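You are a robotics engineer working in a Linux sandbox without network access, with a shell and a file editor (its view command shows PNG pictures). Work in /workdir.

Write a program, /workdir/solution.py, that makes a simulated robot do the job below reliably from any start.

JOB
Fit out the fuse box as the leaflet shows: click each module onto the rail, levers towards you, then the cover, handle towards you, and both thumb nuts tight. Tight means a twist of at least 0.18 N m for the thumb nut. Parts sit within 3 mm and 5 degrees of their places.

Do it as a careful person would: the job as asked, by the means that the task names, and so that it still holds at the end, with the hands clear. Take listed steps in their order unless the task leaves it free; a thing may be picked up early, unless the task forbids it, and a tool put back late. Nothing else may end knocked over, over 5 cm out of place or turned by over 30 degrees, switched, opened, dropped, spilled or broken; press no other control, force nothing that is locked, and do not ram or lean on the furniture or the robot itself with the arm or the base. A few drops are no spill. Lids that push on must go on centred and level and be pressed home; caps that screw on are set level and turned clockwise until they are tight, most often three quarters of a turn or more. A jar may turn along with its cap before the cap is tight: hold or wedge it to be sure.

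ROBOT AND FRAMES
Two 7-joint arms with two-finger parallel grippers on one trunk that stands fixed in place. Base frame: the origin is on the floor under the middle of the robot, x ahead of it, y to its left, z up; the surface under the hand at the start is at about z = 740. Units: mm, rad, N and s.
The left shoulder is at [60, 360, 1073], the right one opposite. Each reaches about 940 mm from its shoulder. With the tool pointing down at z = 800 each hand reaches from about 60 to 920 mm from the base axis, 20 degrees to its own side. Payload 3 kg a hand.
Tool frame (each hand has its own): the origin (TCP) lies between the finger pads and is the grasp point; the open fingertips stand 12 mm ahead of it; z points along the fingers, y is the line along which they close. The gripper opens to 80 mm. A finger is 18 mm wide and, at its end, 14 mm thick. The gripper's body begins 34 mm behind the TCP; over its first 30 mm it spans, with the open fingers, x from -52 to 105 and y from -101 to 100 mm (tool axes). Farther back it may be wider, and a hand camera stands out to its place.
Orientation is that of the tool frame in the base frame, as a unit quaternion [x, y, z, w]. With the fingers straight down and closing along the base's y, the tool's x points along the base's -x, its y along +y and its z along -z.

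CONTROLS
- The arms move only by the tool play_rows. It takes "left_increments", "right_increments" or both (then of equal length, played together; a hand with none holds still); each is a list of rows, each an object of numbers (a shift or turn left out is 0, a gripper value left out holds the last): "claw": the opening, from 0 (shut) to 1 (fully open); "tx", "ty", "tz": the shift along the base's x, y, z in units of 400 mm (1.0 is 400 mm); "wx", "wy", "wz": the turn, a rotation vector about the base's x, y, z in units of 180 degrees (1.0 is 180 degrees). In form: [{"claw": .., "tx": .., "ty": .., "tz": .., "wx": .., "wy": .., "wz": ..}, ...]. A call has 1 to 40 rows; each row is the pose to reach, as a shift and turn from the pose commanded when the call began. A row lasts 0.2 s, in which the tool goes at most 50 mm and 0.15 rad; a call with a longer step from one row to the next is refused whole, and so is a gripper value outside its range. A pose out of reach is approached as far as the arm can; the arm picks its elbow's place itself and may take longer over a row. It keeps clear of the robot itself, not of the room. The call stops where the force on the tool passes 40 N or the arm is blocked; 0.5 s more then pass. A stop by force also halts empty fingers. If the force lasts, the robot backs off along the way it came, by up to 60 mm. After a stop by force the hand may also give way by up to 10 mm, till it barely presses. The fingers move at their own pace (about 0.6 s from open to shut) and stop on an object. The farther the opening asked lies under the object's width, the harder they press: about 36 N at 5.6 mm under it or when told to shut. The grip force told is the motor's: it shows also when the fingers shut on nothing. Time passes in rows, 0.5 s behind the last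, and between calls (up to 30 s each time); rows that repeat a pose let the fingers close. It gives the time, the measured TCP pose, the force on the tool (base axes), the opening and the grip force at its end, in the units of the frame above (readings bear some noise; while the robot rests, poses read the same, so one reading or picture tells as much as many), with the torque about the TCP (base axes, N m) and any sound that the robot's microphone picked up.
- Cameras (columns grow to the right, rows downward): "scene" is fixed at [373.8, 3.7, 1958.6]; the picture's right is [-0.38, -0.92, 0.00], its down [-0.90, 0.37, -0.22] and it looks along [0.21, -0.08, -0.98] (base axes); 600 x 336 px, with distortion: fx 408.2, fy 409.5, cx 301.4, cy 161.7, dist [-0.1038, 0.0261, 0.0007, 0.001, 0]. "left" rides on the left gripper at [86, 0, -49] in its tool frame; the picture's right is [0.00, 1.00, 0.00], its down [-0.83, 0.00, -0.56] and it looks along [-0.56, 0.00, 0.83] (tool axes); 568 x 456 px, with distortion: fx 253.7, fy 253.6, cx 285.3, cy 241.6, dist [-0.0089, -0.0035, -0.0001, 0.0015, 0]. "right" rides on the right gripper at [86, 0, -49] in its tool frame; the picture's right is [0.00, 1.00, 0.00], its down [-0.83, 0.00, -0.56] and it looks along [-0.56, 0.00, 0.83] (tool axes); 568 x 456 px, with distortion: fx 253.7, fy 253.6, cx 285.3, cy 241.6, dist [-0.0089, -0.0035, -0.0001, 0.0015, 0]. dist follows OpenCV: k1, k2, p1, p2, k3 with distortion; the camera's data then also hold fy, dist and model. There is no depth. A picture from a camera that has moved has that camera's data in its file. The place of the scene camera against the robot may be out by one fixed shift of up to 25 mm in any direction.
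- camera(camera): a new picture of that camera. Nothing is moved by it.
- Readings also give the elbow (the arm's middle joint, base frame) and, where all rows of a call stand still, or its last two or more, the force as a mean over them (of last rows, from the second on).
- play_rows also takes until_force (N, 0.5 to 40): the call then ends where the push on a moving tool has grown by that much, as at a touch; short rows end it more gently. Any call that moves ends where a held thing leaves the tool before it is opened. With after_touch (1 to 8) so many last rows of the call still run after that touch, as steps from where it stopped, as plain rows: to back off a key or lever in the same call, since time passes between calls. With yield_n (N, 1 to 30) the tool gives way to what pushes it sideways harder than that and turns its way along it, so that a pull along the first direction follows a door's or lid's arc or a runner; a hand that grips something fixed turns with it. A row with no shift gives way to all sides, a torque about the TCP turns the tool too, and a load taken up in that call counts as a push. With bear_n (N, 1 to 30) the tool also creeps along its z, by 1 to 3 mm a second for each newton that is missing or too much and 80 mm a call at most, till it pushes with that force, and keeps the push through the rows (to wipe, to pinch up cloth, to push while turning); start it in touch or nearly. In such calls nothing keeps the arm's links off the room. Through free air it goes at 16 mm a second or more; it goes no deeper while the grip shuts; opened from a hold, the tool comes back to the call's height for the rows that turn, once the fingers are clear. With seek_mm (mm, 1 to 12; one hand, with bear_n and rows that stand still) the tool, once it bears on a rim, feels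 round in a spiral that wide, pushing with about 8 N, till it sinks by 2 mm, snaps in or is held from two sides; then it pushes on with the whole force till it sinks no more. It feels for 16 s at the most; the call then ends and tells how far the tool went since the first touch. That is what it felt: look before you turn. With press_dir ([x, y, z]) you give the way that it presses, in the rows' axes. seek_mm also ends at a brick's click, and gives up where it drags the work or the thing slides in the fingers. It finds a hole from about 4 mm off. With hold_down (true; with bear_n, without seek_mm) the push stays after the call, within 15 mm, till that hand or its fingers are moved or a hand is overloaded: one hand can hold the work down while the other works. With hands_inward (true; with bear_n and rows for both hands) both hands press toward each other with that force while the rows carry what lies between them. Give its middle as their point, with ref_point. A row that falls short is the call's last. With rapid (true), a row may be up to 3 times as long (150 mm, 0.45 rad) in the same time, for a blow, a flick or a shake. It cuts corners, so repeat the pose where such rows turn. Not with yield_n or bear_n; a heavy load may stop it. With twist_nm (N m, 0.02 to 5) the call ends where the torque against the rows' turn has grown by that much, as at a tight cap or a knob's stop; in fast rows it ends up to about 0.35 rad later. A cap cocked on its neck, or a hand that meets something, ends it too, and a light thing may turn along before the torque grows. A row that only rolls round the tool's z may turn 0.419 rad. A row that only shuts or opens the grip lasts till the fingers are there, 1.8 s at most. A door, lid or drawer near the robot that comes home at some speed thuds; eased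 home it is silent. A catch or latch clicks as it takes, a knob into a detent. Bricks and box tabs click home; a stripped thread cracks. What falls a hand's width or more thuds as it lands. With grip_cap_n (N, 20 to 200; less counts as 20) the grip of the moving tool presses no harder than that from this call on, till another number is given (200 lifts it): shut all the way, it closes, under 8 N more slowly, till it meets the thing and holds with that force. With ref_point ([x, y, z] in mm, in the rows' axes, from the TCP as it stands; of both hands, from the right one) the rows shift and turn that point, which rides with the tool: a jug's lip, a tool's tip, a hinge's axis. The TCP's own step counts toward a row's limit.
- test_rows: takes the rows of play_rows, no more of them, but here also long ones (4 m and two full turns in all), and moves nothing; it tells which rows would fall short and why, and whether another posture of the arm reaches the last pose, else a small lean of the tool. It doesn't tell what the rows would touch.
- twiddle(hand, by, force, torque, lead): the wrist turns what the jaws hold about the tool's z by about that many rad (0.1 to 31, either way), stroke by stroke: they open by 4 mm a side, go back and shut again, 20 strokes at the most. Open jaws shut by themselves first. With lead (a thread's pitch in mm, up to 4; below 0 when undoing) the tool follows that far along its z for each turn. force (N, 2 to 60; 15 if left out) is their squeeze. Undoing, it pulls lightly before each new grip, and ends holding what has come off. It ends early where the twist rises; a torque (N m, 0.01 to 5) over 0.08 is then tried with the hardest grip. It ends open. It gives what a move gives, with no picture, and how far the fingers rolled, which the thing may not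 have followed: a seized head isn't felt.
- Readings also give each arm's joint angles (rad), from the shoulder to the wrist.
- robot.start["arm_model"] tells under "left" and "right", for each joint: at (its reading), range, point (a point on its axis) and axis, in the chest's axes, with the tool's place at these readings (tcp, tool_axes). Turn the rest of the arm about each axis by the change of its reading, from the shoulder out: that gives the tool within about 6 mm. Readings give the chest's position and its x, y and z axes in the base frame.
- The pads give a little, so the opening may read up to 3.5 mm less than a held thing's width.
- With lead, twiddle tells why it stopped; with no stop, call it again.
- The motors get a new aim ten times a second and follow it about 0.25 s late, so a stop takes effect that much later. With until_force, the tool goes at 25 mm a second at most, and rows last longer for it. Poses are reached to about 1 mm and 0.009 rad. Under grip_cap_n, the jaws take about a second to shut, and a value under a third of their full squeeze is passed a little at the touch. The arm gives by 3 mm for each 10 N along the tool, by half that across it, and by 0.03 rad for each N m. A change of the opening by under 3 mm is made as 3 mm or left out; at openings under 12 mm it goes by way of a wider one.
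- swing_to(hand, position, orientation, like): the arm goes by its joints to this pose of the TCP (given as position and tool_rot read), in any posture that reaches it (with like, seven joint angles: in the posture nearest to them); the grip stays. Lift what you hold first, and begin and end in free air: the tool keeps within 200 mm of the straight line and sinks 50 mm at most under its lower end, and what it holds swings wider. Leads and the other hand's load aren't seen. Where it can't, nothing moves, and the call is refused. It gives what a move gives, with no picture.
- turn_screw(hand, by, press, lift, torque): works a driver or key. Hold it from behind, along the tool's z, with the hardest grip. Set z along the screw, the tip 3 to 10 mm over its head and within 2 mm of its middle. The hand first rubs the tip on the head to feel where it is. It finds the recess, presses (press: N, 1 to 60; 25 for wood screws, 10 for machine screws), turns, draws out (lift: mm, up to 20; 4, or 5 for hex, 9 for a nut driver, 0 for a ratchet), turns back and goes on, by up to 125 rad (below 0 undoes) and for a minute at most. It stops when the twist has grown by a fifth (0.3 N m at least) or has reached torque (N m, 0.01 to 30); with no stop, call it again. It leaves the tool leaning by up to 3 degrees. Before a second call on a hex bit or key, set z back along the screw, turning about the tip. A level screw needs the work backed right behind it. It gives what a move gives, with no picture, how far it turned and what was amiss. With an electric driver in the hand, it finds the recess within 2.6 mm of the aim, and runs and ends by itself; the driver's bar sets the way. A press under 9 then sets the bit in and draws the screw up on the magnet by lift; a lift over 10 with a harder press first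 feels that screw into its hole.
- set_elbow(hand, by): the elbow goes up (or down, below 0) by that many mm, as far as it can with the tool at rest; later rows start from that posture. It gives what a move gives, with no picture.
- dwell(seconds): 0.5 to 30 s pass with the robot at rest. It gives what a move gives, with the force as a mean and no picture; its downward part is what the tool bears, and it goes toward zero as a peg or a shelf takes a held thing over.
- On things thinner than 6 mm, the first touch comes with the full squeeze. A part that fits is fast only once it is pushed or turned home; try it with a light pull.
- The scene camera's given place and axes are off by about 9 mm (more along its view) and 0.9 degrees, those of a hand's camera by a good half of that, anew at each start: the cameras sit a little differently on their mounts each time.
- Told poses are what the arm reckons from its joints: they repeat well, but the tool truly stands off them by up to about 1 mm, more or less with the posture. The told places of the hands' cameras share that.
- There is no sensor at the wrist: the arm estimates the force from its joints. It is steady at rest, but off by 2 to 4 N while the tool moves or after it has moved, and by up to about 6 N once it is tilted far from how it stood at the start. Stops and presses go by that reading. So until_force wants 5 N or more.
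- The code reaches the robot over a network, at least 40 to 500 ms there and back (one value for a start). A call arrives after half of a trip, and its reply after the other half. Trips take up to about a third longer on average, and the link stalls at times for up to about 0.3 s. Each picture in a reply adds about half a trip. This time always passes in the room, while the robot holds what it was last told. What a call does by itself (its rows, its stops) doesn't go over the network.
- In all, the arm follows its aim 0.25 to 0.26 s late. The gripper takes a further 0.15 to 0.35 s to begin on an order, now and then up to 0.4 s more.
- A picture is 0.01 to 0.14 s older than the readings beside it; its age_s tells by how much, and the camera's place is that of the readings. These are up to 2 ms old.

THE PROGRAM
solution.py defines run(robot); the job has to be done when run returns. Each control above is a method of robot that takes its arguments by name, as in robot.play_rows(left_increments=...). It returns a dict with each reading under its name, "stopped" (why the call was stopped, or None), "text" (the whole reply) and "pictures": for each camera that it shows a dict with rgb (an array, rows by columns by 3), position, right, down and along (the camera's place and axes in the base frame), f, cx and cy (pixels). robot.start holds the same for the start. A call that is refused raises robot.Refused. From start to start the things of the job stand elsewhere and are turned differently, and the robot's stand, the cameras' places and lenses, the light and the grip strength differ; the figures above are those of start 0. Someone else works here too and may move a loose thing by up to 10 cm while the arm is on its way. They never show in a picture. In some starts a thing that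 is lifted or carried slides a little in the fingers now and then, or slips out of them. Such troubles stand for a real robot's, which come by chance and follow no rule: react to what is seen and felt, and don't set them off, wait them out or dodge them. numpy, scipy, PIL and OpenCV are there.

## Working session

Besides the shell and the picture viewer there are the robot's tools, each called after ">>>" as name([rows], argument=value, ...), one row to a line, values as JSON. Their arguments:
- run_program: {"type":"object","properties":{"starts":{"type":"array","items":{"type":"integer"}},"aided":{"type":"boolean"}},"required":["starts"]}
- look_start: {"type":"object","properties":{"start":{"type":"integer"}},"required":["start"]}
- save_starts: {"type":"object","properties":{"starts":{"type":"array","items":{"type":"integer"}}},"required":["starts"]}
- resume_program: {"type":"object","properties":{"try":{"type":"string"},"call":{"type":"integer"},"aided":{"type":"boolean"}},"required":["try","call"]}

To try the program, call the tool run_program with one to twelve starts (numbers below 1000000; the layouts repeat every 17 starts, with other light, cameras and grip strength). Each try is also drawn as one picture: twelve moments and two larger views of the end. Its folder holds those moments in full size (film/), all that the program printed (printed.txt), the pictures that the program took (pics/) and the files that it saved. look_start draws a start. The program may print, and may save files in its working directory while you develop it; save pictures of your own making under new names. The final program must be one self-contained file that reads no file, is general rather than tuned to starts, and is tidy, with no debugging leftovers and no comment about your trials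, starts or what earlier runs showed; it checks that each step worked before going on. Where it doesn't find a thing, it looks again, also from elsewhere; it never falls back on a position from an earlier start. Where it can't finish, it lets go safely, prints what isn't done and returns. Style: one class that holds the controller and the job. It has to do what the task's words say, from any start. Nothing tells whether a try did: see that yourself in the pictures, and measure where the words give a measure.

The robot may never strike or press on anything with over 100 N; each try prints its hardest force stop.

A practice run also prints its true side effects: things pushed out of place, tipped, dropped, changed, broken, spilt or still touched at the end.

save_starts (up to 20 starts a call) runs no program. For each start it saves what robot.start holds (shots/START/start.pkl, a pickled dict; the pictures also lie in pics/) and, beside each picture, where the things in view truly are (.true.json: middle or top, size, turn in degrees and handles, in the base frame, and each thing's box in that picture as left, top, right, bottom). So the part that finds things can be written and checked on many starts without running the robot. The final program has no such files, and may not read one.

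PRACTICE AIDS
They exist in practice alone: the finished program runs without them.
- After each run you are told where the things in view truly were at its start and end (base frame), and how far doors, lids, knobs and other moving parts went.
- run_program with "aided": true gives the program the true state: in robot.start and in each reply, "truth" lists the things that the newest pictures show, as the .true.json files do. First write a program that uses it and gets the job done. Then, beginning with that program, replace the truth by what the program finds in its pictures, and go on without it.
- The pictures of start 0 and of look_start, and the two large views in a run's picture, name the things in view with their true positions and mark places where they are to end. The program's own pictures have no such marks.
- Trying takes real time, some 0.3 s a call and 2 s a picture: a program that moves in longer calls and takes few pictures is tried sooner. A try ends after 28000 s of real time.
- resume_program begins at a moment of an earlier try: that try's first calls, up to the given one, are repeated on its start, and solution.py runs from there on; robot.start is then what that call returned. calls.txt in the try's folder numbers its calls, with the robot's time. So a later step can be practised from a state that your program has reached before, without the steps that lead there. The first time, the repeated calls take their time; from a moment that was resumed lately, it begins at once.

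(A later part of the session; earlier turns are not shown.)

```bash
cd /workdir; sed -n 1056,1126p runs/016_start100/printed.txt | cut -c1-260; echo; grep -n "twiddle\|nut depth\|seated.*nut" runs/016_start90/printed.txt | cut -c1-200; grep -n "twiddle\|nut depth\|seated.*nut" runs/016_start97/printed.txt | cut -c1-200
```

```text
  [v155] right [ 674.2 -309.5  850.7] t 2410.7 cpu 142
    grip second nut 0.91 [-10, -12, 23, 21, 15, 21, -1, -1, -12, -2, -3, -7] [-0.63 -0.02  3.16  0.08 -1.17 -0.  ]
    case 0.55 111 [ 673.23 -169.6   739.11] 0.11
      > r [ 672.2 -308.7  850.6] miss [  2.   -0.8   0.1  -2.4   0.9 -44.9] F [0.3 0.9 0.5] w 23.4  right hand out of reach, approached as far as the arm can: row 1 (row 1: joint 7 at its end (1 is at the shoulder); short by 0.0 mm and 0.122 rad)
  [v156] right [ 674.2 -309.5  850.7] t 2413.1 cpu 143
    grip second nut 0.91 [30, 29, 29, 21, 29, 5, 27, 4, 24, -2, -2, -7] [-0.07 -0.01  0.04  0.08 -0.04 -0.  ]
    case 0.56 111 [ 673.24 -169.62  739.08] 0.06
      > r [ 672.1 -308.7  850.6] miss [  2.1  -0.8   0.1  -2.4   0.9 -44.9] F [0.3 1.  0.4] w 23.4  right hand out of reach, approached as far as the arm can: row 1 (row 1: joint 7 at its end (1 is at the shoulder); short by 0.0 mm and 0.122 rad)
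  [v157] right [ 674.2 -309.5  850.7] t 2414.7 cpu 143
    grip second nut 0.91 [30, 29, 29, 25, 28, 16, 3, -1, 24, -8, -3, -2] [-0.06 -0.02  0.03  0.07 -0.05 -0.  ]
    case 0.56 111 [ 673.25 -169.63  739.08] 0.05
      > r [ 672.1 -308.6  831.6] miss [  2.1  -0.9  19.1  -2.5   1.  -44.8] F [0.2 1.2 0.4] w 23.4 {'until_force': 8} right hand out of reach, approached as far as the arm can: row 2 (row 2: joint 7 at its end (1 is at the shoulder); short by 1.0 mm and 0.105 
      > r [ 674.2 -309.5  850.7] miss [ -1.    0.1 -16.2  -0.3  -0.4  -0.3] F [-0.5  1.1  1.7] w 23.4 {'bear_n': 10, 'seek_mm': 3} right hand out of reach, approached as far as the arm can: row 6 (row 6: joint 7 at its end (1 is at the shoulder); short by 0.0 
    nut depth 5.85
      > r [ 673.2 -309.5  832.7] miss [0. 0. 0. 0. 0. 0.] F [-1.2 -0.1 -0.3] w 37.7 twiddle fingers rolled: 6.999 strokes: 3
      > r [ 674.2 -310.3  833.2] miss [0. 0. 0. 0. 0. 0.] F [-0.2  0.2 -0.7] w 37.7 twiddle fingers rolled: 6.999 strokes: 4
      > r [ 673.6 -309.9  833.1] miss [0. 0. 0. 0. 0. 0.] F [-2.1  0.9 -0.4] w 37.7 twiddle fingers rolled: 6.999 strokes: 4
      > r [ 673.6 -310.3  833.9] miss [0. 0. 0. 0. 0. 0.] F [-1.2  1.1 -0.7] w 37.4 twiddle fingers rolled: 6.999 strokes: 3
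      > r [ 673.9 -309.5  832.9] miss [0. 0. 0. 0. 0. 0.] F [-1.   0.2  0.4] w 37.4 twiddle fingers rolled: 6.999 strokes: 4
      > r [ 674.1 -309.5  833.4] miss [0. 0. 0. 0. 0. 0.] F [-0.4 -0.2 -1.9] w 36.7 twiddle fingers rolled: 3.037 strokes: 4 stopped: the twist at the wrist rose to the torque asked for
      > r [ 673.9 -309.6  833.3] miss [0. 0. 0. 0. 0. 0.] F [ 0.4  0.4 -0.2] w 37.2 twiddle fingers rolled: -0.227 strokes: 2 stopped: the twist at the wrist rose to the torque asked for
      > r [ 673.3 -310.7  834.1] miss [0. 0. 0. 0. 0. 0.] F [-0.5  0.9 -0.2] w 37.4 twiddle fingers rolled: -6.999 strokes: 4
      > r [ 673.6 -310.2  835.1] miss [0. 0. 0. 0. 0. 0.] F [-0.8  1.1 -0.9] w 37.4 twiddle fingers rolled: -6.999 strokes: 4
      > r [ 673.3 -309.8  836.2] miss [0. 0. 0. 0. 0. 0.] F [0.1 0.9 0. ] w 37.4 twiddle fingers rolled: -6.999 strokes: 4
      > r [ 673.  -310.1  838.1] miss [0. 0. 0. 0. 0. 0.] F [-0.6  0.8 -0.6] w 37.4 twiddle fingers rolled: -6.999 strokes: 3
      > r [ 673.4 -309.4  839. ] miss [0. 0. 0. 0. 0. 0.] F [-0.6 -0.8 -0.3] w 37.4 twiddle fingers rolled: -6.999 strokes: 4
      > r [ 673.1 -308.7  845.5] miss [0. 0. 0. 0. 0. 0.] F [ 0.6  0.2 -0.1] w 23.4 twiddle fingers rolled: -6.999 strokes: 4 stopped: it has come off its thread and is still held
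      > r [ 673.1 -308.7  857.5] miss [-0.3  0.1  0.3  0.   0.   0. ] F [ 0.  -0.1 -0.8] w 22.9 
      > r [ 672.  -308.6  850.6] miss [0.6 0.1 0.2 0.1 0.1 0.2] F [1.5 0.3 0. ] w 22.9 
  [v158] right [ 672.6 -308.5  850.8] t 2846.7 cpu 146
    grip second nut 0.92 [-8, -9, 26, 22, 17, 18, -6, -5, 24, 16, 23, 14] [ 1.2  -0.08  4.86 -0.04 -4.64 -0.  ]
    case 0.51 130 [ 673.59 -169.69  738.51] -0.14
      > r [ 673.7 -311.6  854.9] miss [ 0.   0.8 -0.1 -0.2 -0.3 -0.5] F [1.7 0.3 0.8] w 22.9 
  [v159] right [ 673.7 -310.8  854.8] t 2848.3 cpu 147
    grip second nut 0.92 [37, 36, 35, 36, 29, 26, 31, -8, 30, -10, 35, 16] [-0.    0.02  0.02 -0.05 -0.1  -0.  ]
    case 0.58 169 [ 673.98 -170.08  739.95] -0.16
      > r [ 674.  -312.   837.4] miss [-0.7 -0.5  3.6  0.   0.1  0.1] F [ 0.6  2.7 -0.1] w 22.9 {'until_force': 8} stopped in row 10 (right hand): the force on the tool changed by as much as was asked; the commanded pose now lies on the row's line, as far alon
      > r [ 674.  -312.   837.4] miss [-0.7 -0.5  3.6  0.   0.1  0.1] F [0.2 2.4 0.1] w 22.9 {'until_force': 8} stopped in row 2 (right hand): the force on the tool changed by as much as was asked; the commanded pose now lies on the row's line, as far along as
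      > r [ 673.3 -312.5  841. ] miss [ 0.   0.  -0.1 -0.1 -0.4 -0. ] F [0.  2.4 1.5] w 22.9 {'bear_n': 10, 'seek_mm': 3} the right tool went since the first touch: [-0.1, 0.0, 0.0] stopped in row 6 (right hand): it sank and bears again, or is held from two si
    nut depth 6.53
      > r [ 672.6 -311.4  840.8] miss [0. 0. 0. 0. 0. 0.] F [-0.6  2.2 -1.1] w 36.4 twiddle fingers rolled: 6.999 strokes: 3
      > r [ 673.  -312.9  843.4] miss [0. 0. 0. 0. 0. 0.] F [0.1 0.9 0.7] w 0.0 twiddle fingers rolled: 4.154 strokes: 3 stopped: the grip shut on nothing
      > r [ 673.  -312.9  843.4] miss [0. 0. 0. 0. 0. 0.] F [-0.1  1.   0.7] w 0.0 twiddle fingers rolled: 0.0 strokes: 0 stopped: the jaws are shut, and hold nothing
      > r [ 673.  -312.9  843.4] miss [0. 0. 0. 0. 0. 0.] F [0.  0.6 0.6] w 0.0 twiddle fingers rolled: 0.0 strokes: 0 stopped: the jaws are shut, and hold nothing
      > r [ 673.  -312.9  843.4] miss [0. 0. 0. 0. 0. 0.] F [0.1 0.8 0.9] w 0.0 twiddle fingers rolled: 0.0 strokes: 0 stopped: the jaws are shut, and hold nothing
      > r [ 673.  -312.9  843.4] miss [0. 0. 0. 0. 0. 0.] F [0.1 0.8 0.6] w 0.0 twiddle fingers rolled: 0.0 strokes: 0 stopped: the jaws are shut, and hold nothing
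      > r [ 673.  -312.9  843.4] miss [0. 0. 0. 0. 0. 0.] F [0.3 0.8 0.6] w 0.0 twiddle fingers rolled: 0.0 strokes: 0 stopped: the jaws are shut, and hold nothing
      > r [ 673.  -312.9  843.4] miss [0. 0. 0. 0. 0. 0.] F [0.2 0.9 0.6] w 0.0 twiddle fingers rolled: 0.0 strokes: 0 stopped: the jaws are shut, and hold nothing
      > r [ 673.  -312.9  843.4] miss [0. 0. 0. 0. 0. 0.] F [0.  0.8 0.6] w 0.0 twiddle fingers rolled: 0.0 strokes: 0 stopped: the jaws are shut, and hold nothing
      > r [ 673.  -312.9  843.4] miss [0. 0. 0. 0. 0. 0.] F [0.1 0.7 0.8] w 0.0 twiddle fingers rolled: 0.0 strokes: 0 stopped: the jaws are shut, and hold nothing
      > r [ 673.  -312.9  843.4] miss [0. 0. 0. 0. 0. 0.] F [0.1 0.7 0.6] w 0.0 twiddle fingers rolled: 0.0 strokes: 0 stopped: the jaws are shut, and hold nothing
      > r [ 673.  -312.9  843.4] miss [0. 0. 0. 0. 0. 0.] F [0.2 0.8 0.6] w 0.0 twiddle fingers rolled: 0.0 strokes: 0 stopped: the jaws are shut, and hold nothing
      > r [ 673.  -312.9  843.4] miss [0. 0. 0. 0. 0. 0.] F [0.1 0.8 0.7] w 0.0 twiddle fingers rolled: 0.0 strokes: 0 stopped: the jaws are shut, and hold nothing
      > r [ 673.  -312.9  843.4] miss [0. 0. 0. 0. 0. 0.] F [0.  0.9 0.6] w 0.0 twiddle fingers rolled: 0.0 strokes: 0 stopped: the jaws are shut, and hold nothing
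      > r [ 673.  -312.9  843.4] miss [0. 0. 0. 0. 0. 0.] F [0.2 0.8 0.8] w 0.0 twiddle fingers rolled: 0.0 strokes: 0 stopped: the jaws are shut, and hold nothing
      > r [ 673.  -312.9  843.4] miss [0. 0. 0. 0. 0. 0.] F [0.1 0.8 0.5] w 0.0 twiddle fingers rolled: 0.0 strokes: 0 stopped: the jaws are shut, and hold nothing
      > r [ 673.  -312.9  843.4] miss [0. 0. 0. 0. 0. 0.] F [0.1 0.8 0.6] w 0.0 twiddle fingers rolled: 0.0 strokes: 0 stopped: the jaws are shut, and hold nothing
      > r [ 673.  -312.9  843.4] miss [0. 0. 0. 0. 0. 0.] F [0.2 0.7 0.7] w 0.0 twiddle fingers rolled: 0.0 strokes: 0 stopped: the jaws are shut, and hold nothing
      > r [ 673.  -312.9  843.4] miss [0. 0. 0. 0. 0. 0.] F [0.  0.6 0.5] w 0.0 twiddle fingers rolled: 0.0 strokes: 0 stopped: the jaws are shut, and hold nothing
      > r [ 673.  -312.9  843.4] miss [0. 0. 0. 0. 0. 0.] F [0.  0.6 0.5] w 0.0 twiddle fingers rolled: 0.0 strokes: 0 stopped: the jaws are shut, and hold nothing
      > r [ 673.  -312.9  843.4] miss [0. 0. 0. 0. 0. 0.] F [0.1 0.7 0.5] w 0.0 twiddle fingers rolled: 0.0 strokes: 0 stopped: the jaws are shut, and hold nothing
      > r [ 673.  -312.9  843.4] miss [0. 0. 0. 0. 0. 0.] F [0.  0.7 0.8] w 0.0 twiddle fingers rolled: 0.0 strokes: 0 stopped: the jaws are shut, and hold nothing
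      > r [ 673.  -312.9  843.4] miss [0. 0. 0. 0. 0. 0.] F [0.  0.6 0.5] w 0.0 twiddle fingers rolled: 0.0 strokes: 0 stopped: the jaws are shut, and hold nothing
      > r [ 673.  -312.9  843.4] miss [0. 0. 0. 0. 0. 0.] F [0.  0.7 0.7] w 0.0 twiddle fingers rolled: 0.0 strokes: 0 stopped: the jaws are shut, and hold nothing
      > r [ 673.  -312.9  843.4] miss [0. 0. 0. 0. 0. 0.] F [0.1 0.7 0.7] w 0.0 twiddle fingers rolled: 0.0 strokes: 0 stopped: the jaws are shut, and hold nothing
      > r [ 673.  -312.9  855.4] miss [-0.1 -0.4  0.2  0.   0.   0. ] F [0.  0.5 0.2] w 0.0 
Setback: the second nut has slipped out.
      > r [ 673.9 -316.8  920. ] miss [-0.4  0.1 -0.5  0.   0.   0. ] F [-0.6  1.1 -1.7] w 0.0 
      > r [ 673.5 -316.7  920. ] miss [ 0.6 -0.6 -0.1  0.   0.   0. ] F [-0.2  1.5 -0.6] w 79.8 
      > r [ 480. -520. 1000.] miss [-0.4 -0.4  0.1  0.  -0.2  0.1] F [ 0.7  0.8 -0.2] w 79.8 swing [-0.34 -0.11 -0.    2.36 -0.07  1.06 -0.31] got [-0.37 -0.12  0.02  2.37 -0.06  1.05 -0.31]
  [v160] right [ 479.6 -520.4 1000.1] t 2982.1 cpu 148

728:    nut depth 5.6
729:      > r [674.1 -30.2 828.5] miss [0. 0. 0. 0. 0. 0.] F [ 1.1  0.4 -0.3] w 39.9 twiddle fingers rolled: 6.999 strokes: 4
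730:      > r [673.9 -30.2 827.6] miss [0. 0. 0. 0. 0. 0.] F [ 0.3  2.2 -0.5] w 37.8 twiddle fingers rolled: 6.999 strokes: 4
731:      > r [673.9 -30.2 827.4] miss [0. 0. 0. 0. 0. 0.] F [0.3 2.3 0. ] w 37.8 twiddle fingers rolled: 6.999 strokes: 3
732:      > r [673.5 -30.  827.2] miss [0. 0. 0. 0. 0. 0.] F [-0.8  4.  -0.3] w 37.8 twiddle fingers rolled: 6.999 strokes: 4
733:      > r [673.5 -29.9 825.8] miss [0. 0. 0. 0. 0. 0.] F [-0.8  1.5 -1.3] w 37.8 twiddle fingers rolled: 6.999 strokes: 4
734:      > r [673.4 -29.7 826. ] miss [0. 0. 0. 0. 0. 0.] F [-0.9  0.6 -0.2] w 37.2 twiddle fingers rolled: 3.037 strokes: 4 stopped: the twist at the wrist rose to the torque asked for
735:      > r [673.4 -30.3 827.2] miss [0. 0. 0. 0. 0. 0.] F [ 0.9  2.  -2.2] w 37.8 twiddle fingers rolled: -6.999 strokes: 5
736:      > r [673.4 -30.  828.3] miss [0. 0. 0. 0. 0. 0.] F [1.8 1.9 0.6] w 37.8 twiddle fingers rolled: -6.999 strokes: 4
737:      > r [672.6 -30.  830. ] miss [0. 0. 0. 0. 0. 0.] F [-0.2  1.3 -1.1] w 37.8 twiddle fingers rolled: -6.999 strokes: 3
738:      > r [673.  -29.7 831.1] miss [0. 0. 0. 0. 0. 0.] F [ 0.6  1.4 -1. ] w 37.8 twiddle fingers rolled: -6.999 strokes: 4
739:      > r [672.7 -29.3 831.6] miss [0. 0. 0. 0. 0. 0.] F [0.8 1.8 1. ] w 37.8 twiddle fingers rolled: -6.999 strokes: 4
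740:      > r [673.8 -30.  838.2] miss [0. 0. 0. 0. 0. 0.] F [ 0.4  2.2 -1.9] w 23.7 twiddle fingers rolled: -5.585 strokes: 3 stopped: it has come off its thread and is still held
757:    nut depth 7.91
758:      > r [672.7 -28.6 831.4] miss [0. 0. 0. 0. 0. 0.] F [ 0.6 -0.9  0.1] w 37.8 twiddle fingers rolled: 6.999 strokes: 3
759:      > r [672.6 -29.7 830.7] miss [0. 0. 0. 0. 0. 0.] F [-0.1  0.7  0.1] w 37.8 twiddle fingers rolled: 6.999 strokes: 4
760:      > r [673.7 -30.2 830.4] miss [0. 0. 0. 0. 0. 0.] F [2.5 1.5 0.1] w 37.8 twiddle fingers rolled: 6.999 strokes: 4
761:      > r [672.6 -30.1 829.8] miss [0. 0. 0. 0. 0. 0.] F [ 2.6  2.1 -2. ] w 37.8 twiddle fingers rolled: 6.999 strokes: 3
762:      > r [672.3 -30.5 828.9] miss [0. 0. 0. 0. 0. 0.] F [ 0.3  2.6 -0.2] w 37.8 twiddle fingers rolled: 6.999 strokes: 4
763:      > r [672.6 -29.6 828.9] miss [0. 0. 0. 0. 0. 0.] F [0.7 1.  0.6] w 36.9 twiddle fingers rolled: 3.543 strokes: 4 stopped: the twist at the wrist rose to the torque asked for
768:    seated first nut 0.94 [ 0.21  0.85 -0.11 -0.01 -0.04 -0.  ]
796:    nut depth 5.74
797:      > r [ 674.5 -310.   830. ] miss [0. 0. 0. 0. 0. 0.] F [-0.2  2.   1.1] w 38.7 twiddle fingers rolled: 6.999 strokes: 3
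798:      > r [ 674.5 -310.   830. ] miss [0. 0. 0. 0. 0. 0.] F [-1.5  0.4  1. ] w 38.7 twiddle fingers rolled: 6.999 strokes: 4
799:      > r [ 674.3 -310.3  829.2] miss [0. 0. 0. 0. 0. 0.] F [-0.8  2.3  1.7] w 37.8 twiddle fingers rolled: 6.999 strokes: 4
800:      > r [ 674.1 -310.3  829.3] miss [0. 0. 0. 0. 0. 0.] F [ 1.9  0.1 -0.7] w 37.8 twiddle fingers rolled: 6.999 strokes: 4
801:      > r [ 674.  -309.8  828.4] miss [0. 0. 0. 0. 0. 0.] F [ 0.5  0.7 -0.7] w 37.8 twiddle fingers rolled: 6.999 strokes: 3
802:      > r [ 674.  -310.2  828.2] miss [0. 0. 0. 0. 0. 0.] F [ 1.1  2.2 -2. ] w 37.2 twiddle fingers rolled: 3.246 strokes: 3 stopped: the twist at the wrist rose to the torque asked for
803:      > r [ 674.5 -310.2  828.1] miss [0. 0. 0. 0. 0. 0.] F [-1.1  2.  -0.3] w 37.5 twiddle fingers rolled: -0.227 strokes: 2 stopped: the twist at the wrist rose to the torque asked for
804:      > r [ 673.6 -310.   828.5] miss [0. 0. 0. 0. 0. 0.] F [0.2 2.9 0.9] w 37.8 twiddle fingers rolled: -6.999 strokes: 3
805:      > r [ 674.2 -309.3  829.6] miss [0. 0. 0. 0. 0. 0.] F [ 0.6  1.1 -1.7] w 37.8 twiddle fingers rolled: -6.999 strokes: 4
806:      > r [ 673.6 -310.   830.1] miss [0. 0. 0. 0. 0. 0.] F [ 0.5 -0.3  0.7] w 37.8 twiddle fingers rolled: -6.999 strokes: 4
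807:      > r [ 673.7 -310.1  831.3] miss [0. 0. 0. 0. 0. 0.] F [ 1.   2.  -1.2] w 37.8 twiddle fingers rolled: -6.999 strokes: 4
808:      > r [ 673.9 -310.   831.8] miss [0. 0. 0. 0. 0. 0.] F [ 1.9  0.1 -1.4] w 37.8 twiddle fingers rolled: -6.999 strokes: 4
809:      > r [ 673.  -310.   837.9] miss [0. 0. 0. 0. 0. 0.] F [ 3.3  2.6 -0.3] w 23.7 twiddle fingers rolled: -4.014 strokes: 2 stopped: it has come off its thread and is still held
825:    nut depth 8.58
826:      > r [ 673.5 -309.9  833.2] miss [0. 0. 0. 0. 0. 0.] F [-2.7  2.3  0. ] w 37.8 twiddle fingers rolled: 6.999 strokes: 3
827:      > r [ 673.5 -310.1  832.7] miss [0. 0. 0. 0. 0. 0.] F [0.1 1.2 0.2] w 37.8 twiddle fingers rolled: 6.999 strokes: 4
828:      > r [ 673.7 -309.9  832.5] miss [0. 0. 0. 0. 0. 0.] F [-0.2  0.9  1.8] w 37.8 twiddle fingers rolled: 6.999 strokes: 4
829:      > r [ 673.7 -310.1  831.5] miss [0. 0. 0. 0. 0. 0.] F [-0.3  3.1 -1.6] w 37.8 twiddle fingers rolled: 6.999 strokes: 3
830:      > r [ 673.7 -309.7  831. ] miss [0. 0. 0. 0. 0. 0.] F [ 1.7  1.6 -1.7] w 37.8 twiddle fingers rolled: 6.999 strokes: 4
831:      > r [ 673.4 -310.   830.3] miss [0. 0. 0. 0. 0. 0.] F [-1.   1.4  0.6] w 37.8 twiddle fingers rolled: 6.999 strokes: 4
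832:      > r [ 673.5 -310.1  830.5] miss [0. 0. 0. 0. 0. 0.] F [-0.6  1.6  0.4] w 36.9 twiddle fingers rolled: 1.745 strokes: 3 stopped: the twist at the wrist rose to the torque asked for
833:      > r [ 673.4 -310.   831. ] miss [0. 0. 0. 0. 0. 0.] F [-0.1  1.7 -1.3] w 37.8 twiddle fingers rolled: -6.999 strokes: 4
834:      > r [ 673.2 -309.9  831.9] miss [0. 0. 0. 0. 0. 0.] F [ 0.7  1.5 -1.6] w 37.8 twiddle fingers rolled: -6.999 strokes: 3
835:      > r [ 672.9 -310.2  833. ] miss [0. 0. 0. 0. 0. 0.] F [-2.2 -0.7 -0.6] w 37.8 twiddle fingers rolled: -6.999 strokes: 4
836:      > r [ 672.8 -309.3  833.1] miss [0. 0. 0. 0. 0. 0.] F [-0.8  1.8 -0.6] w 37.8 twiddle fingers rolled: -6.999 strokes: 4
837:      > r [ 672.  -309.4  834. ] miss [0. 0. 0. 0. 0. 0.] F [0.2 3.  0.4] w 37.8 twiddle fingers rolled: -6.999 strokes: 4
838:      > r [ 672.6 -309.8  839.4] miss [0. 0. 0. 0. 0. 0.] F [2.3 2.3 0. ] w 23.7 twiddle fingers rolled: -4.189 strokes: 2 stopped: it has come off its thread and is still held
854:    nut depth 5.47
855:      > r [ 673.1 -309.2  832.7] miss [0. 0. 0. 0. 0. 0.] F [-0.1  1.7  0.4] w 37.8 twiddle fingers rolled: 6.999 strokes: 3
856:      > r [ 672.4 -310.   832.3] miss [0. 0. 0. 0. 0. 0.] F [0.6 2.4 0.5] w 37.8 twiddle fingers rolled: 6.999 strokes: 4
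857:      > r [ 672.8 -309.9  831.1] miss [0. 0. 0. 0. 0. 0.] F [ 1.5 -0.3  1.6] w 37.8 twiddle fingers rolled: 6.999 strokes: 4
858:      > r [ 672.8 -310.   830.3] miss [0. 0. 0. 0. 0. 0.] F [-1.1  3.6 -1.2] w 37.8 twiddle fingers rolled: 6.999 strokes: 3
859:      > r [ 672.7 -309.7  830.3] miss [0. 0. 0. 0. 0. 0.] F [-1.2  3.2  0.3] w 37.8 twiddle fingers rolled: 6.999 strokes: 4
860:      > r [ 672.9 -308.7  830.4] miss [0. 0. 0. 0. 0. 0.] F [ 0.   2.2 -0.5] w 37.8 twiddle fingers rolled: 3.718 strokes: 4 stopped: the twist at the wrist rose to the torque asked for
865:    seated second nut 0.94 [ 0.04 -0.02  0.14  0.04 -0.03 -0.  ]
915:    nut depth 8.31
916:      > r [710.5 -64.9 828. ] miss [0. 0. 0. 0. 0. 0.] F [-0.6 -1.9 -0.2] w 39.5 twiddle fingers rolled: 6.999 strokes: 4
917:      > r [710.5 -64.6 827. ] miss [0. 0. 0. 0. 0. 0.] F [ 0.2 -2.8  0.5] w 39.5 twiddle fingers rolled: 6.999 strokes: 4
918:      > r [709.7 -64.6 825.6] miss [0. 0. 0. 0. 0. 0.] F [ 0.4 -2.1  1.4] w 40.2 twiddle fingers rolled: 6.999 strokes: 4
919:      > r [710.2 -64.6 823.8] miss [0. 0. 0. 0. 0. 0.] F [ 1.4 -2.9 -1.2] w 40.0 twiddle fingers rolled: 6.999 strokes: 4
920:      > r [710.  -64.6 822.7] miss [0. 0. 0. 0. 0. 0.] F [ 0.6 -1.9  1.5] w 39.0 twiddle fingers rolled: 6.999 strokes: 3
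921:      > r [709.5 -64.6 822.2] miss [0. 0. 0. 0. 0. 0.] F [ 0.6 -2.8 -0.3] w 37.5 twiddle fingers rolled: 1.868 strokes: 4 stopped: the twist at the wrist rose to the torque asked for
926:    seated first nut 0.94 [ 0.32 -0.39  0.08 -0.01 -0.02  0.  ]
954:    nut depth 6.59
955:      > r [ 710.7 -344.5  828.6] miss [0. 0. 0. 0. 0. 0.] F [ 0.6 -2.6  0.8] w 37.8 twiddle fingers rolled: 6.999 strokes: 3
956:      > r [ 710.4 -344.5  827.2] miss [0. 0. 0. 0. 0. 0.] F [ 0.5 -1.4 -0.5] w 37.8 twiddle fingers rolled: 6.999 strokes: 4
957:      > r [ 710.4 -344.7  825.9] miss [0. 0. 0. 0. 0. 0.] F [ 0.9 -1.9  0.7] w 37.8 twiddle fingers rolled: 6.999 strokes: 4
958:      > r [ 709.8 -344.1  824.5] miss [0. 0. 0. 0. 0. 0.] F [ 1.2 -2.1  0.3] w 37.8 twiddle fingers rolled: 6.999 strokes: 4
959:      > r [ 709.9 -344.8  823.4] miss [0. 0. 0. 0. 0. 0.] F [ 1.7 -1.5  0.2] w 37.8 twiddle fingers rolled: 6.999 strokes: 3
960:      > r [ 709.6 -344.6  822.5] miss [0. 0. 0. 0. 0. 0.] F [ 0.1 -2.2  1.4] w 37.0 twiddle fingers rolled: 3.246 strokes: 3 stopped: the twist at the wrist rose to the torque asked for
965:    seated second nut 0.94 [-0.78 -0.77  0.07 -0.02 -0.06  0.  ]
```

```bash
cd /workdir; sed -n 324,430p runs/016_start89/printed.txt | cut -c1-330; echo ...; sed -n 550,600p runs/016_start89/printed.txt | cut -c1-300
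```

```text
== yellow 357.5
      > r [779.6 -42.4 920. ] miss [0.5 0.  0.1 0.1 0.1 0. ] F [2.2 0.8 0.1] w 79.6 
      > r [ 480. -520. 1000.] miss [-0.4  0.2  0.2  0.   0.1  0. ] F [ 2.7 -0.4 -0.5] w 79.6 swing [-0.34 -0.11 -0.    2.37 -0.07  1.05 -0.31] got [-0.24 -0.11 -0.1   2.37 -0.08  1.06 -0.3 ]
  [v044] right [ 479.6 -519.8 1000.2] t 363.9 cpu 52
      > r [ 730. -500. 1000.] miss [ 0.1 -0.2  0.1  0.2  0.  -0.1] F [ 2.1 -0.3  0.8] w 79.6 swing [-0.2   0.54  0.    1.48 -0.02  1.22 -0.19] got [-0.21  0.53  0.01  1.48 -0.02  1.22 -0.19]
  [v045] right [ 730.1 -500.2 1000.1] t 366.8 cpu 52
      > r [ 720. -200. 1000.] miss [ 0.3  0.9  0.2 -0.  -0.1 -0.2] F [ 1.7 -1.7  0.5] w 79.6 swing [ 0.23  0.52 -0.    1.51  0.02  1.2   0.22] got [0.23 0.52 0.   1.51 0.02 1.2  0.23]
  [v046] right [ 720.3 -199.1 1000.2] t 369.0 cpu 52
      > r [ 620. -140.  980.] miss [ 0.  -0.5 -0.3 -0.1  0.1 -0.1] F [1.2 0.7 0. ] w 79.6 swing [ 0.48  0.25 -0.15  2.    0.27  0.89  1.56] got [ 0.43  0.25 -0.1   2.    0.25  0.89  1.57]
  [v047] right [ 620.  -140.5  979.7] t 372.4 cpu 52
      > r [ 480. -160. 1000.] miss [-0.3  0.2  0.1  0.   0.2  0.2] F [1.9 0.9 1.2] w 79.6 swing [ 0.41 -0.02 -0.    2.25  0.11  1.16  0.35] got [ 0.4  -0.02  0.01  2.25  0.11  1.16  0.35]
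  [v048] right [ 479.7 -159.8 1000.1] t 375.4 cpu 52
      > r [ 620. -170.  980.] miss [-0.1  0.1  0.5  0.1  0.2 -0.1] F [ 1.9 -1.4 -0.1] w 79.6 swing [ 0.37  0.26 -0.    1.96 -0.19  0.99 -1.09] got [ 0.33  0.26  0.04  1.96 -0.21  1.   -1.08]
  [v049] right [ 619.9 -169.9  980.5] t 378.9 cpu 52
      > r [ 620. -480.  980.] miss [ 0.   0.8 -0.4 -0.1  0.1  0.2] F [ 2.5 -0.5  1.5] w 79.6 swing [-0.21  0.18  0.    2.09  0.    0.88 -1.78] got [-0.2   0.18 -0.01  2.09  0.    0.88 -1.78]
  [v050] right [ 620.  -479.2  979.6] t 382.1 cpu 52
      > r [ 400. -560. 1050.] miss [-0.1  0.9  0.  -0.3 -0.1 -0.2] F [2.8 0.2 1.3] w 79.6 swing [-0.53 -0.45 -0.    2.58  0.    1.   -0.53] got [-0.52 -0.45 -0.01  2.59 -0.01  1.   -0.52]
      > l [ 480.  400. 1000.] miss [-0.6  1.1 -0.2  0.2 -0.1  0.2] F [-0.1  0.1 -1.3] w 79.6 swing [-0.09 -0.19 -0.    2.45 -0.02  1.06 -0.08] got [-0.1  -0.19  0.01  2.45 -0.02  1.06 -0.08]
  [v051] left [479.4 401.1 999.8] t 387.7 cpu 52
      > l [ 740.  380. 1000.] miss [-0.2  0.2  0.2 -0.1  0.   0.2] F [-1.7 -0.2 -1.9] w 79.6 swing [-0.03  0.52 -0.    1.5  -0.    1.21 -0.03] got [-0.05  0.52  0.03  1.5  -0.02  1.21 -0.02]
  [v052] left [ 739.8  380.2 1000.2] t 390.8 cpu 53
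      > l [ 720.  120. 1000.] miss [-0.5  0.2  0.4  0.  -0.1  0. ] F [-0.3  0.2 -0.9] w 79.6 swing [ 0.34  0.6  -0.    1.38  0.03  1.25  0.33] got [0.33 0.59 0.02 1.38 0.02 1.25 0.34]
  [v053] left [ 719.5  120.2 1000.4] t 392.9 cpu 53
      > l [620.  60. 980.] miss [ 0.   0.9  0.3 -0.3 -0.  -0.1] F [ 0.  -0.2 -0.3] w 79.6 swing [ 0.72  0.34 -0.29  1.88  0.34  0.91  1.64] got [ 0.71  0.34 -0.28  1.88  0.34  0.91  1.64]
  [v054] left [620.   60.9 980.3] t 396.1 cpu 53
      > l [ 480.   80. 1000.] miss [-0.1  0.5  0.4  0.1 -0.1 -0.1] F [ 0.2 -0.1 -0.9] w 79.6 swing [0.54 0.08 0.   2.13 0.15 1.16 0.47] got [ 0.66  0.08 -0.12  2.13  0.15  1.17  0.46]
  [v055] left [ 479.9   80.5 1000.4] t 399.9 cpu 53
      > l [620. 100. 980.] miss [-0.1  0.1  0.4 -0.   0.1 -0.1] F [-0.6  0.2 -0.7] w 79.6 swing [ 0.47  0.34 -0.    1.84 -0.18  1.05 -1.  ] got [ 0.44  0.34  0.04  1.83 -0.19  1.06 -0.99]
  [v056] left [619.9 100.1 980.4] t 403.5 cpu 53
      > l [620. 400. 980.] miss [ 0.1  0.6  0.1 -0.2  0.1 -0.1] F [-0.3  1.4 -2.1] w 79.6 swing [-0.07  0.15  0.    2.13  0.    0.86 -1.64] got [-0.06  0.15 -0.01  2.13  0.01  0.87 -1.65]
  [v057] left [620.1 400.6 980.1] t 406.1 cpu 53
    found case 0.83 0.54 [781.2   6.8 739.9] [-0.  0.  1.] 0 of 1
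    found leaflet 0.89 0.19 [977.2 -22.7 740. ] [-0.5  -0.    0.87] 1 of 1
    found cover 0.96 0.91 [ 841.6 -457.2  739.9] [-0. -0.  1.] 115 of 1
    found yellow 0.93 0.17 [924.5 346.5 747.5] [0. 0. 1.] -22 of 1
    found green 0.86 0.24 [826.  409.5 747.2] [0. 0. 1.] -23 of 1
    found red 0.96 0.35 [887.2 256.8 746.8] [ 0.01 -0.    1.  ] -23 of 1
    found holder 0.79 0.43 [862.4 348.2 739.9] [-0.  0.  1.] -23 of 1
    found grey 0.93 0.61 [599.9 198.1 757.6] [ 0. -1.  0.] 4 of 1
    found blank 0.88 1.0 [603.5 432.2 748.5] [-0. -1.  0.] -26 of 1
    found first nut 0.97 0.67 [ 640.1 -170.4  740. ] [0. 0. 1.] 83 of 1
    found second nut 0.98 0.6 [ 710.9 -322.   739.9] [0. 0. 1.] -41 of 1
  plan green weighed (4, 4) cpu 62
      0 left part [826. 410. 747.] [0. 0. 1.] grip [ 0.  -0.6 62.6] w 45 lean 12 yaw -113 posture [664.  47. -60.] cost 0.31
      202 left part [570.  80. 740.] [0. 0. 1.] grip [ 0.  -0.6 62.6] w 45 lean 12 yaw -90 posture [522.  40.  -1.] cost 0.19
      202 right part [570.  80. 740.] [0. 0. 1.] grip [ 0.  0. 61.] w 45 lean 0 yaw 90 posture [589.  40.  -4.] cost 0.23
      1 right part [781. -65. 759.] [-0.  0.  1.] grip [ 0.  0. 61.] w 45 lean 0 yaw 90 posture [693.  60. -23.] cost 1.15
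      > l [620.1 400.6 980.1] miss [-0.2 -0.2  0.   0.2 -0.  -0. ] F [-0.1  2.  -1.8] w 57.6 
      > l [821.6 400.5 920. ] miss [ 0.3  0.4 -0.2 -0.1 -0.1 -0.1] F [ 0.   0.9 -2.2] w 57.6 swing [-0.02  0.79  0.    1.3  -0.23  0.97 -1.87] got [-0.01  0.79 -0.01  1.3  -0.23  0.97 -1.87]
  [v058] left [821.9 400.9 919.8] t 419.1 cpu 62
    found green 0.87 0.21 [826.2 409.8 747.7] [ 0. -0.  1.] -23 of 1
      > l [822.3 400.8 854.4] miss [-0.2 -0.5  0.5  0.2 -0.1  0.1] F [ 1.5  0.7 -0.4] w 57.6 
  [v059] left [822.1 400.3 854.9] t 421.2 cpu 62
    found green 0.88 0.15 [825.8 409.1 747.2] [-0. -0.  1.] -23 of 1
      > l [825.7 408.7 809.8] miss [-0.1 -0.1 -0.6 -0.1  0.2 -0.1] F [1.  0.8 0.2] w 57.6 {'until_force': 8}
      > l [825.6 408.6 809.2] miss [ 0.  -0.2  0.2  0.   0.   0. ] F [1.  0.7 0.3] w 44.6 
      > l [825.6 408.4 839.4] miss [ 0.1 -0.3  0.4  0.   0.   0. ] F [-0.9  1.2 -2.6] w 44.6 
      > l [825.7 408.1 920. ] miss [-0.3  1.1 -1.  -0.1  0.2  0. ] F [ 0.8  1.  -2.4] w 44.6 
  plan green weighed (4, 4) cpu 63
      0 left part [825. 410. 857.] [-0. -0.  1.] grip [ 0.  -0.9 62.2] w 45 lean 11 yaw -113 posture [665.  57. -63.] cost 0.0
      202 left part [570.  80. 740.] [0. 0. 1.] grip [ 0.  -0.9 62.2] w 45 lean 12 yaw -90 posture [521.  40.  -2.] cost 0.18
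      202 right part [570.  80. 740.] [0. 0. 1.] grip [ 0.  0. 61.] w 45 lean 0 yaw 90 posture [589.  40.  -4.] cost 0.23
      1 right part [781. -65. 759.] [-0.  0.  1.] grip [ 0.  0. 61.] w 45 lean 0 yaw 90 posture [693.  60. -23.] cost 1.15
      > l [570.   79.1 920. ] miss [-0.1 -0.5 -0.4  0.2 -0.1 -0.3] F [ 1.   0.4 -1.5] w 44.6 swing [ 0.55  0.34  0.    2.   -0.22  0.92 -0.88] got [ 0.55  0.35  0.    2.   -0.23  0.92 -0.88]
      > l [570.   79.1 842.2] miss [ 0.2 -0.2  0.1 -0.3 -0.   0.2] F [ 0.3  2.2 -0.5] w 44.6 
  [v060] left [570.2  78.9 842.3] t 435.0 cpu 63
    grip green 0.86 [63, 65, 65, 65, 65, 17, 63, 64, 63, 32, 7, 49] [-0.26  0.17  0.56  0.07  0.34 -0.1 ]
      > l [569.8  79.6 790.8] miss [ 0.2  0.5 11.9  0.1  0.3 -0.1] F [-0.5  0.9  1.2] w 44.6 {'until_force': 8} stopped in row 19 (left hand): the force on the tool changed by as much as was asked; the commanded pose now lies on the row's line, as far along as the tool go
      > l [569.8  79.6 790.8] miss [ 0.9 -0.1 11.9  0.1  0.2 -0.1] F [-1.6  0.1 -1.6] w 44.6 {'until_force': 8} stopped in row 4 (left hand): the force on the tool changed by as much as was asked; the commanded pose now lies on the row's line, as far along as the tool got
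      > l [570.7  79.5 802.7] miss [-0.9  1.1  0.2  0.   0.   0. ] F [ 0.2  0.3 -1. ] w 57.6 
      > l [569.8  71.5 855. ] miss [-0.1 -0.3 -0.1  0.   0.   0. ] F [-0.4  0.7 -2.3] w 57.6 
  plan yellow weighed (13, 4) cpu 65
      0 left part [925. 347. 747.] [0. 0. 1.] grip [-30.3   0.   34.9] w 17 lean 51 yaw -202 posture [664.  18.  94.] cost 2.08
      2 left part [510. -80. 740.] [0. 0. 1.] grip [-30.3   0.   34.9] w 17 lean 51 yaw -180 posture [503.  40.  14.] cost 1.98
      2 right part [510. -80. 740.] [0. 0. 1.] grip [ 0. -3. 61.] w 45 lean 0 yaw 90 posture [445.  24. -13.] cost 0.3
      1 right part [781. -47. 759.] [-0.  0.  1.] grip [ 0. -3. 61.] w 45 lean 0 yaw 90 posture [699.  61. -22.] cost 1.86
      > l [569.7  71.2 920. ] miss [ 0.  -0.2 -0.1  0.   0.   0. ] F [-0.8 -0.8 -2.1] w 25.6 
      > l [863.6 370.8 920. ] miss [-0.2  0.3 -0.1 -0.1 -0.  -0.2] F [-0.5 -1.  -0.6] w 25.6 swing [ 0.06  0.78 -0.05  1.48  1.53  0.3   1.41] got [ 0.06  0.78 -0.05  1.48  1.53  0.3   1.41]
  [v061] left [863.4 371.1 919.9] t 451.9 cpu 65
    found yellow 0.74 0.15 [923.3 346.7 749.1] [-0.  0.  1.] -23 of 8
      > l [863.2 372.  812.4] miss [ 0.4  0.1 -0.7  0.1  0.1  0.3] F [-1.1 -1.7 -0.3] w 25.6 
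  [v062] left [863.6 372.1 811.7] t 455.1 cpu 65
    found yellow 0.68 0.15 [924.  346.5 746.4] [-0. -0.  1.] -23 of 8
      > l [896.  358.3 781.3] miss [ 0.1 -0.7  0.7  0.3  0.   0.1] F [-1.3 -0.5 -2.3] w 25.6 {'until_force': 8}
      > l [896.1 357.6 782. ] miss [-0.1  0.2 -0.2  0.   0.1 -0.5] F [-1.5  0.  -2. ] w 17.4 
      > l [896.  357.8 811.8] miss [-0.4  0.   0.1  0.   0.1 -0. ] F [-1.8 -0.2 -3.2] w 17.4 
      > l [895.6 357.8 920. ] miss [-0.3 -0.4 -0.6  0.   0.   0. ] F [-1.4 -0.9 -3.6] w 17.4 
  plan yellow weighed (8, 4) cpu 67
      0 left part [923. 346. 884.] [-0.  0.  1.] grip [-30.2   0.   35.3] w 17 lean 51 yaw -203 posture [638.  17. 121.] cost 0.0
      2 left part [510. -80. 740.] [0. 0. 1.] grip [-30.2   0.   35.3] w 17 lean 51 yaw -180 posture [503.  39.  14.] cost 1.97
      2 right part [510. -80. 740.] [0. 0. 1.] grip [ 0. -3. 61.] w 45 lean 0 yaw 90 posture [445.  24. -13.] cost 0.3
      1 right part [781. -47. 759.] [-0.  0.  1.] grip [ 0. -3. 61.] w 45 lean 0 yaw 90 posture [699.  61. -22.] cost 1.86
    via [59. 49. 37. 24. 13.  5.  1. -1.  3. 12. 26. 42. 60.] [628.73  21.57 971.95] 0.00013403155641669191
      > l [628.7  21.6 972. ] miss [ 266.9  336.8  -52.    83.2  -29.4 -136.2] F [-1.3 -1.9 -2. ] w 17.4 swing [ 0.57  0.34 -0.01  1.95 -0.34  0.62  0.16] got [ 0.12  0.88 -0.14  1.33  1.42  0.36  1.58]
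Setback: the left hand didn't get through: it found no way there; nothing moved.
      > l [895.6 358.4 920. ] miss [0. 0. 0. 0. 0. 0.] F [-1.1 -1.9 -1.9] w 17.4 
  plan yellow weighed (8, 4) cpu 68
      0 left part [923. 347. 885.] [-0.  0.  1.] grip [-30.2   0.   35.3] w 17 lean 51 yaw -203 posture [638.  17. 121.] cost 0.0
      2 left part [510. -80. 740.] [0. 0. 1.] grip [-30.2   0.   35.3] w 17 lean 51 yaw -180 posture [503.  39.  14.] cost 1.97
      2 right part [510. -80. 740.] [0. 0. 1.] grip [ 0. -3. 61.] w 45 lean 0 yaw 90 posture [445.  24. -13.] cost 0.3
      1 right part [781. -47. 759.] [-0.  0.  1.] grip [ 0. -3. 61.] w 45 lean 0 yaw 90 posture [699.  61. -22.] cost 1.86
    via [60. 50. 38. 25. 13.  5.  1. -1.  3. 12. 26. 42. 60.] [629.15  21.99 972.15] 0.000134075804096808
      > l [629.2  22.  972.1] miss [ 266.4  336.4  -52.1   83.2  -29.4 -136.2] F [-1.1 -1.9 -2.1] w 17.4 swing [ 0.57  0.34 -0.01  1.95 -0.34  0.62  0.16] got [ 0.12  0.88 -0.14  1.33  1.42  0.36  1.58]
Setback: the left hand didn't get through: it found no way there; nothing moved.
      > l [895.6 358.4 920. ] miss [0. 0. 0. 0. 0. 0.] F [-1.1 -1.9 -2. ] w 17.4 
  plan yellow weighed (8, 4) cpu 69
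      0 left part [923. 347. 885.] [-0.  0.  1.] grip [-30.2   0.   35.3] w 17 lean 51 yaw -203 posture [638.  17. 121.] cost 0.0
...
      1 right part [781. -47. 759.] [-0.  0.  1.] grip [ 0. -3. 61.] w 45 lean 0 yaw 90 posture [699.  61. -22.] cost 1.86
    via [60. 50. 38. 25. 13.  5.  1. -1.  3. 12. 26. 42. 60.] [629.15  21.99 972.15] 0.000134075804096808
      > l [629.2  22.  972.1] miss [ 266.4  336.3  -52.1   83.2  -29.4 -136.2] F [-1.  -1.8 -2. ] w 17.4 swing [ 0.57  0.34 -0.01  1.95 -0.34  0.62  0.16] got [ 0.12  0.88 -0.14  1.33  1.42  0.36  1.58]
Setback: the left hand didn't get through: it found no way there; nothing moved.
      > l [895.6 358.3 920. ] miss [0.  0.1 0.  0.  0.  0. ] F [-0.9 -2.  -2.1] w 17.4 
      > l [452.2 371.9 920. ] miss [-0.4  0.2  0.3 -0.2 -0.1 -0.1] F [-0.6 -0.8 -3.5] w 17.4 swing [-0.1  -0.24  0.04  2.85  2.25  0.47  0.54] got [-0.09 -0.24  0.03  2.85  2.25  0.47  0.54]
      > l [451.8 372.1 740. ] miss [ 0.4 -0.2 35.4  0.   0.   0. ] F [-0.3 -0.1 -0.5] w 17.4 {'until_force': 8} stopped in row 32 (left hand): the force on the tool changed by as much as was asked; the commanded pose now lies on the row's line, as far along as the tool go
      > l [451.8 372.1 740. ] miss [ 0.4 -0.3 35.4  0.   0.   0. ] F [ 0.1 -1.  -2. ] w 17.4 {'until_force': 8} stopped in row 2 (left hand): the force on the tool changed by as much as was asked; the commanded pose now lies on the row's line, as far along as the tool got
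      > l [452.2 371.8 775.4] miss [-0.1  0.  -0.1  0.   0.   0. ] F [-0.2 -0.9 -2.6] w 26.4 
      > l [420.  385.6 811.7] miss [ 0.3  0.1 -0.2  0.   0.   0. ] F [ 0.7 -0.9 -2.6] w 26.4 
      > l [420.3 385.7 920. ] miss [ 0.2  0.1  0.1  0.2 -0.   0.1] F [-0.3 -1.8 -2.5] w 79.7 
      > l [ 400.  560. 1050.] miss [ 0.1  0.3 -0.1 -0.2  0.1 -0.1] F [ 1.4 -1.1 -2.6] w 79.7 swing [-0.53 -0.45 -0.    2.58  0.    1.   -0.53] got [-0.52 -0.44 -0.01  2.58 -0.    1.01 -0.53]
Not fitted: yellow, green, blank, grey, red, cover, first nut, second nut.
```

```bash
cd /workdir; ls runs; ls runs/016_start89 | head -20; cat dev/rv.py dev/ed.py; cat dev/dry.py; grep -c "isn't where it was" runs/*/printed.txt | grep -v ":0"
```

```text
002_start1
003_start0
004_start7
005_start0
006_start0
007_start0
008_start17
008_start18
008_start19
008_start20
008_start21
008_start22
008_start23
008_start24
008_start25
009_start26
009_start27
009_start28
009_start29
009_start30
009_start31
009_start32
009_start33
010_start27
011_start44
012_start44
013_start51
013_start52
013_start61
013_start66
014_start69
014_start73
014_start80
014_start83
015_start0
016_start100
016_start89
016_start90
016_start97
calls.txt
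film
film.png
pics
printed.txt
solution.py
v001.pkl
v002.pkl
v003.pkl
v004.pkl
v005.pkl
v006.pkl
v007.pkl
v008.pkl
v009.pkl
v010.pkl
v011.pkl
v012.pkl
v013.pkl
v014.pkl
"""restore a job from a vNNN dump"""
import sys,pickle,numpy as np,cv2,glob
from off import *
from types import SimpleNamespace as Record
FILES=['a_head.py','b_vision.py','c_job.py']
def G(debug=1):
    g=build(FILES); g['DEBUG']=debug; return g
def load(g,run,n):
    d=pickle.load(open(glob.glob(f'/workdir/runs/{run}*/v{n:03d}.pkl')[0],'rb'))
    J=g['FuseBoxJob'](Fake(d['state']))
    J.where=dict(d['where']); J.mount=dict(d['mount']); J.bench=d['bench']; J.bench_colour=d['bench_colour']; J.fitted=dict(d['fitted']); J.hand=d['hand']
    J.load=d['load'] and Record(**d['load'])
    lens=dict(d['lens'],rgb=cv2.imdecode(d['png'],1))
    return J,J.view_of(d['hand'],lens,d['state']),d
def sheet(ims,cols,path):
    h,w=ims[0].shape[:2]; ims=list(ims)
    while len(ims)%cols: ims.append(np.zeros_like(ims[0]))
    cv2.imwrite(path,np.vstack([np.hstack(ims[i:i+cols]) for i in range(0,len(ims),cols)]))
def sub(path, *pairs):
    s=open('/workdir/src/'+path).read()
    for a,b in pairs:
        assert s.count(a)==1,(s.count(a),a)
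        s=s.replace(a,b)
    open('/workdir/src/'+path,'w').write(s)
def method(path, name, new):
    """replace a whole method (or delete it with new='')"""
    s=open('/workdir/src/'+path).read()
    i=s.index(f'    def {name}(')
    ends=[j for j in (s.find('\n    def ',i), s.find('\n    # ---',i), s.find('\n\ndef ',i)) if j>0]
    j=min(ends) if ends else len(s)
    s=s[:i]+new.strip('\n')+'\n'+s[j:] if new else s[:i]+s[j+1:]
    open('/workdir/src/'+path,'w').write(s)
# kinematic dry run of the whole job with a fake robot and no vision
from off import *
g=build(['a_head.py','b_vision.py','c_job.py','debug.py']); globals().update({k:v for k,v in g.items() if not k.startswith('__')})
import os; g['DEBUG']=int(os.environ.get('D',0))
class Dry:
    class Refused(Exception): pass
    def __init__(s,k):
        s.start=pickle.load(open(f'/workdir/shots/{k%17}/start.pkl','rb')); s.st={a:b for a,b in s.start.items() if a!='pictures'}
        s.arms={h:arm_of(s.start,h) for h in SIDE}; s.log=[]; s.width=None; s.tw=0
    def tool(s,h): return frame(Rotation.from_quat(s.st[h+'_tool_rot']).as_matrix(),s.st[h+'_position'])
    def put(s,h,T,q):
        s.st[h+'_position']=T[:3,3].copy(); s.st[h+'_tool_rot']=Rotation.from_matrix(T[:3,:3]).as_quat(); s.st[h+'_joint angles']=q
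    def play_rows(s,**kw):
        h='left' if 'left_increments' in kw else 'right'; T0=s.tool(h); s.st['text']='snap'; s.st['stopped']=None
        rows=kw[h+'_increments']; r=rows[-1]
        T=nudged(T0,np.array([r[k] for k in('tx','ty','tz')])*400,np.array([r[k] for k in('wx','wy','wz')])*np.pi)
        if 'until_force' in kw and s.J.load and s.J.load.name not in NUTS: T=nudged(T,UP*max(0,TABLE-lowest(s.J.load.name,T@inv(s.J.load.grip))))
        q,c=solve_arm(s.arms[h],T,np.array([s.st[h+'_joint angles']]))
        if np.isinf(c[0]): s.log.append(f'SHORT{T[:3,3].round()}')
        s.put(h,T,q[0]); s.st['time_s']+=0.2*len(rows)+0.8
        if 'claw' in r: s.st[h+'_grip_width']=r['claw']*80 or s.width
        return dict(s.st)
    def swing_to(s,hand,position,orientation,like):
        s.st['time_s']+=3.5; s.put(hand,frame(Rotation.from_quat(orientation).as_matrix(),position),np.array(like)); return dict(s.st)
    def test_rows(s,**kw): return {'text':''}
    def twiddle(s,**kw): return {**s.st,'stopped':'torque asked for'}
class J_(FuseBoxJob):
    def look(s): return None
    def survey(s,n): s.unsure=False; return True
    def lies_as_noted(s,n): return True
    def measure_grip(s,v): pass
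    def measure_case(s,v): pass
    def has_slid(s): return False
    def fit(s,*a): return [Record(bold=np.ones(100),miss=np.zeros(100),allowed=1)]
    def run_down(s,seat): return True
    def pick(s,name,grasp):
        s.robot.width=grasp.width; a=s.where[name]@grasp.grip; s.robot.log.append(f"{name[:3]}:{s.hand[0]}{grasp.width}/{lean_of(a):.0f}"); super().pick(name,grasp)
    def drag(s,name): s.robot.log.append('DRAG'); return super().drag(name)
    def swing(s,end,angles,splits=2):
        if splits<2: s.robot.log.append('via')
        super().swing(end,angles,splits)
if __name__=='__main__':
  for k in map(int,sys.argv[1:]):
    R=Dry(k); J=R.J=J_(R); J.where,J.mount,J.bench,J.bench_colour=pickle.load(open(f'/tmp/est{k}.pkl','rb')); t0=time.time()
    J.run()
    print(k%17,'cpu',round(time.time()-t0),'sim',round(R.st['time_s']),' '.join(R.log),flush=True)
runs/013_start51/printed.txt:6
runs/013_start52/printed.txt:3
```

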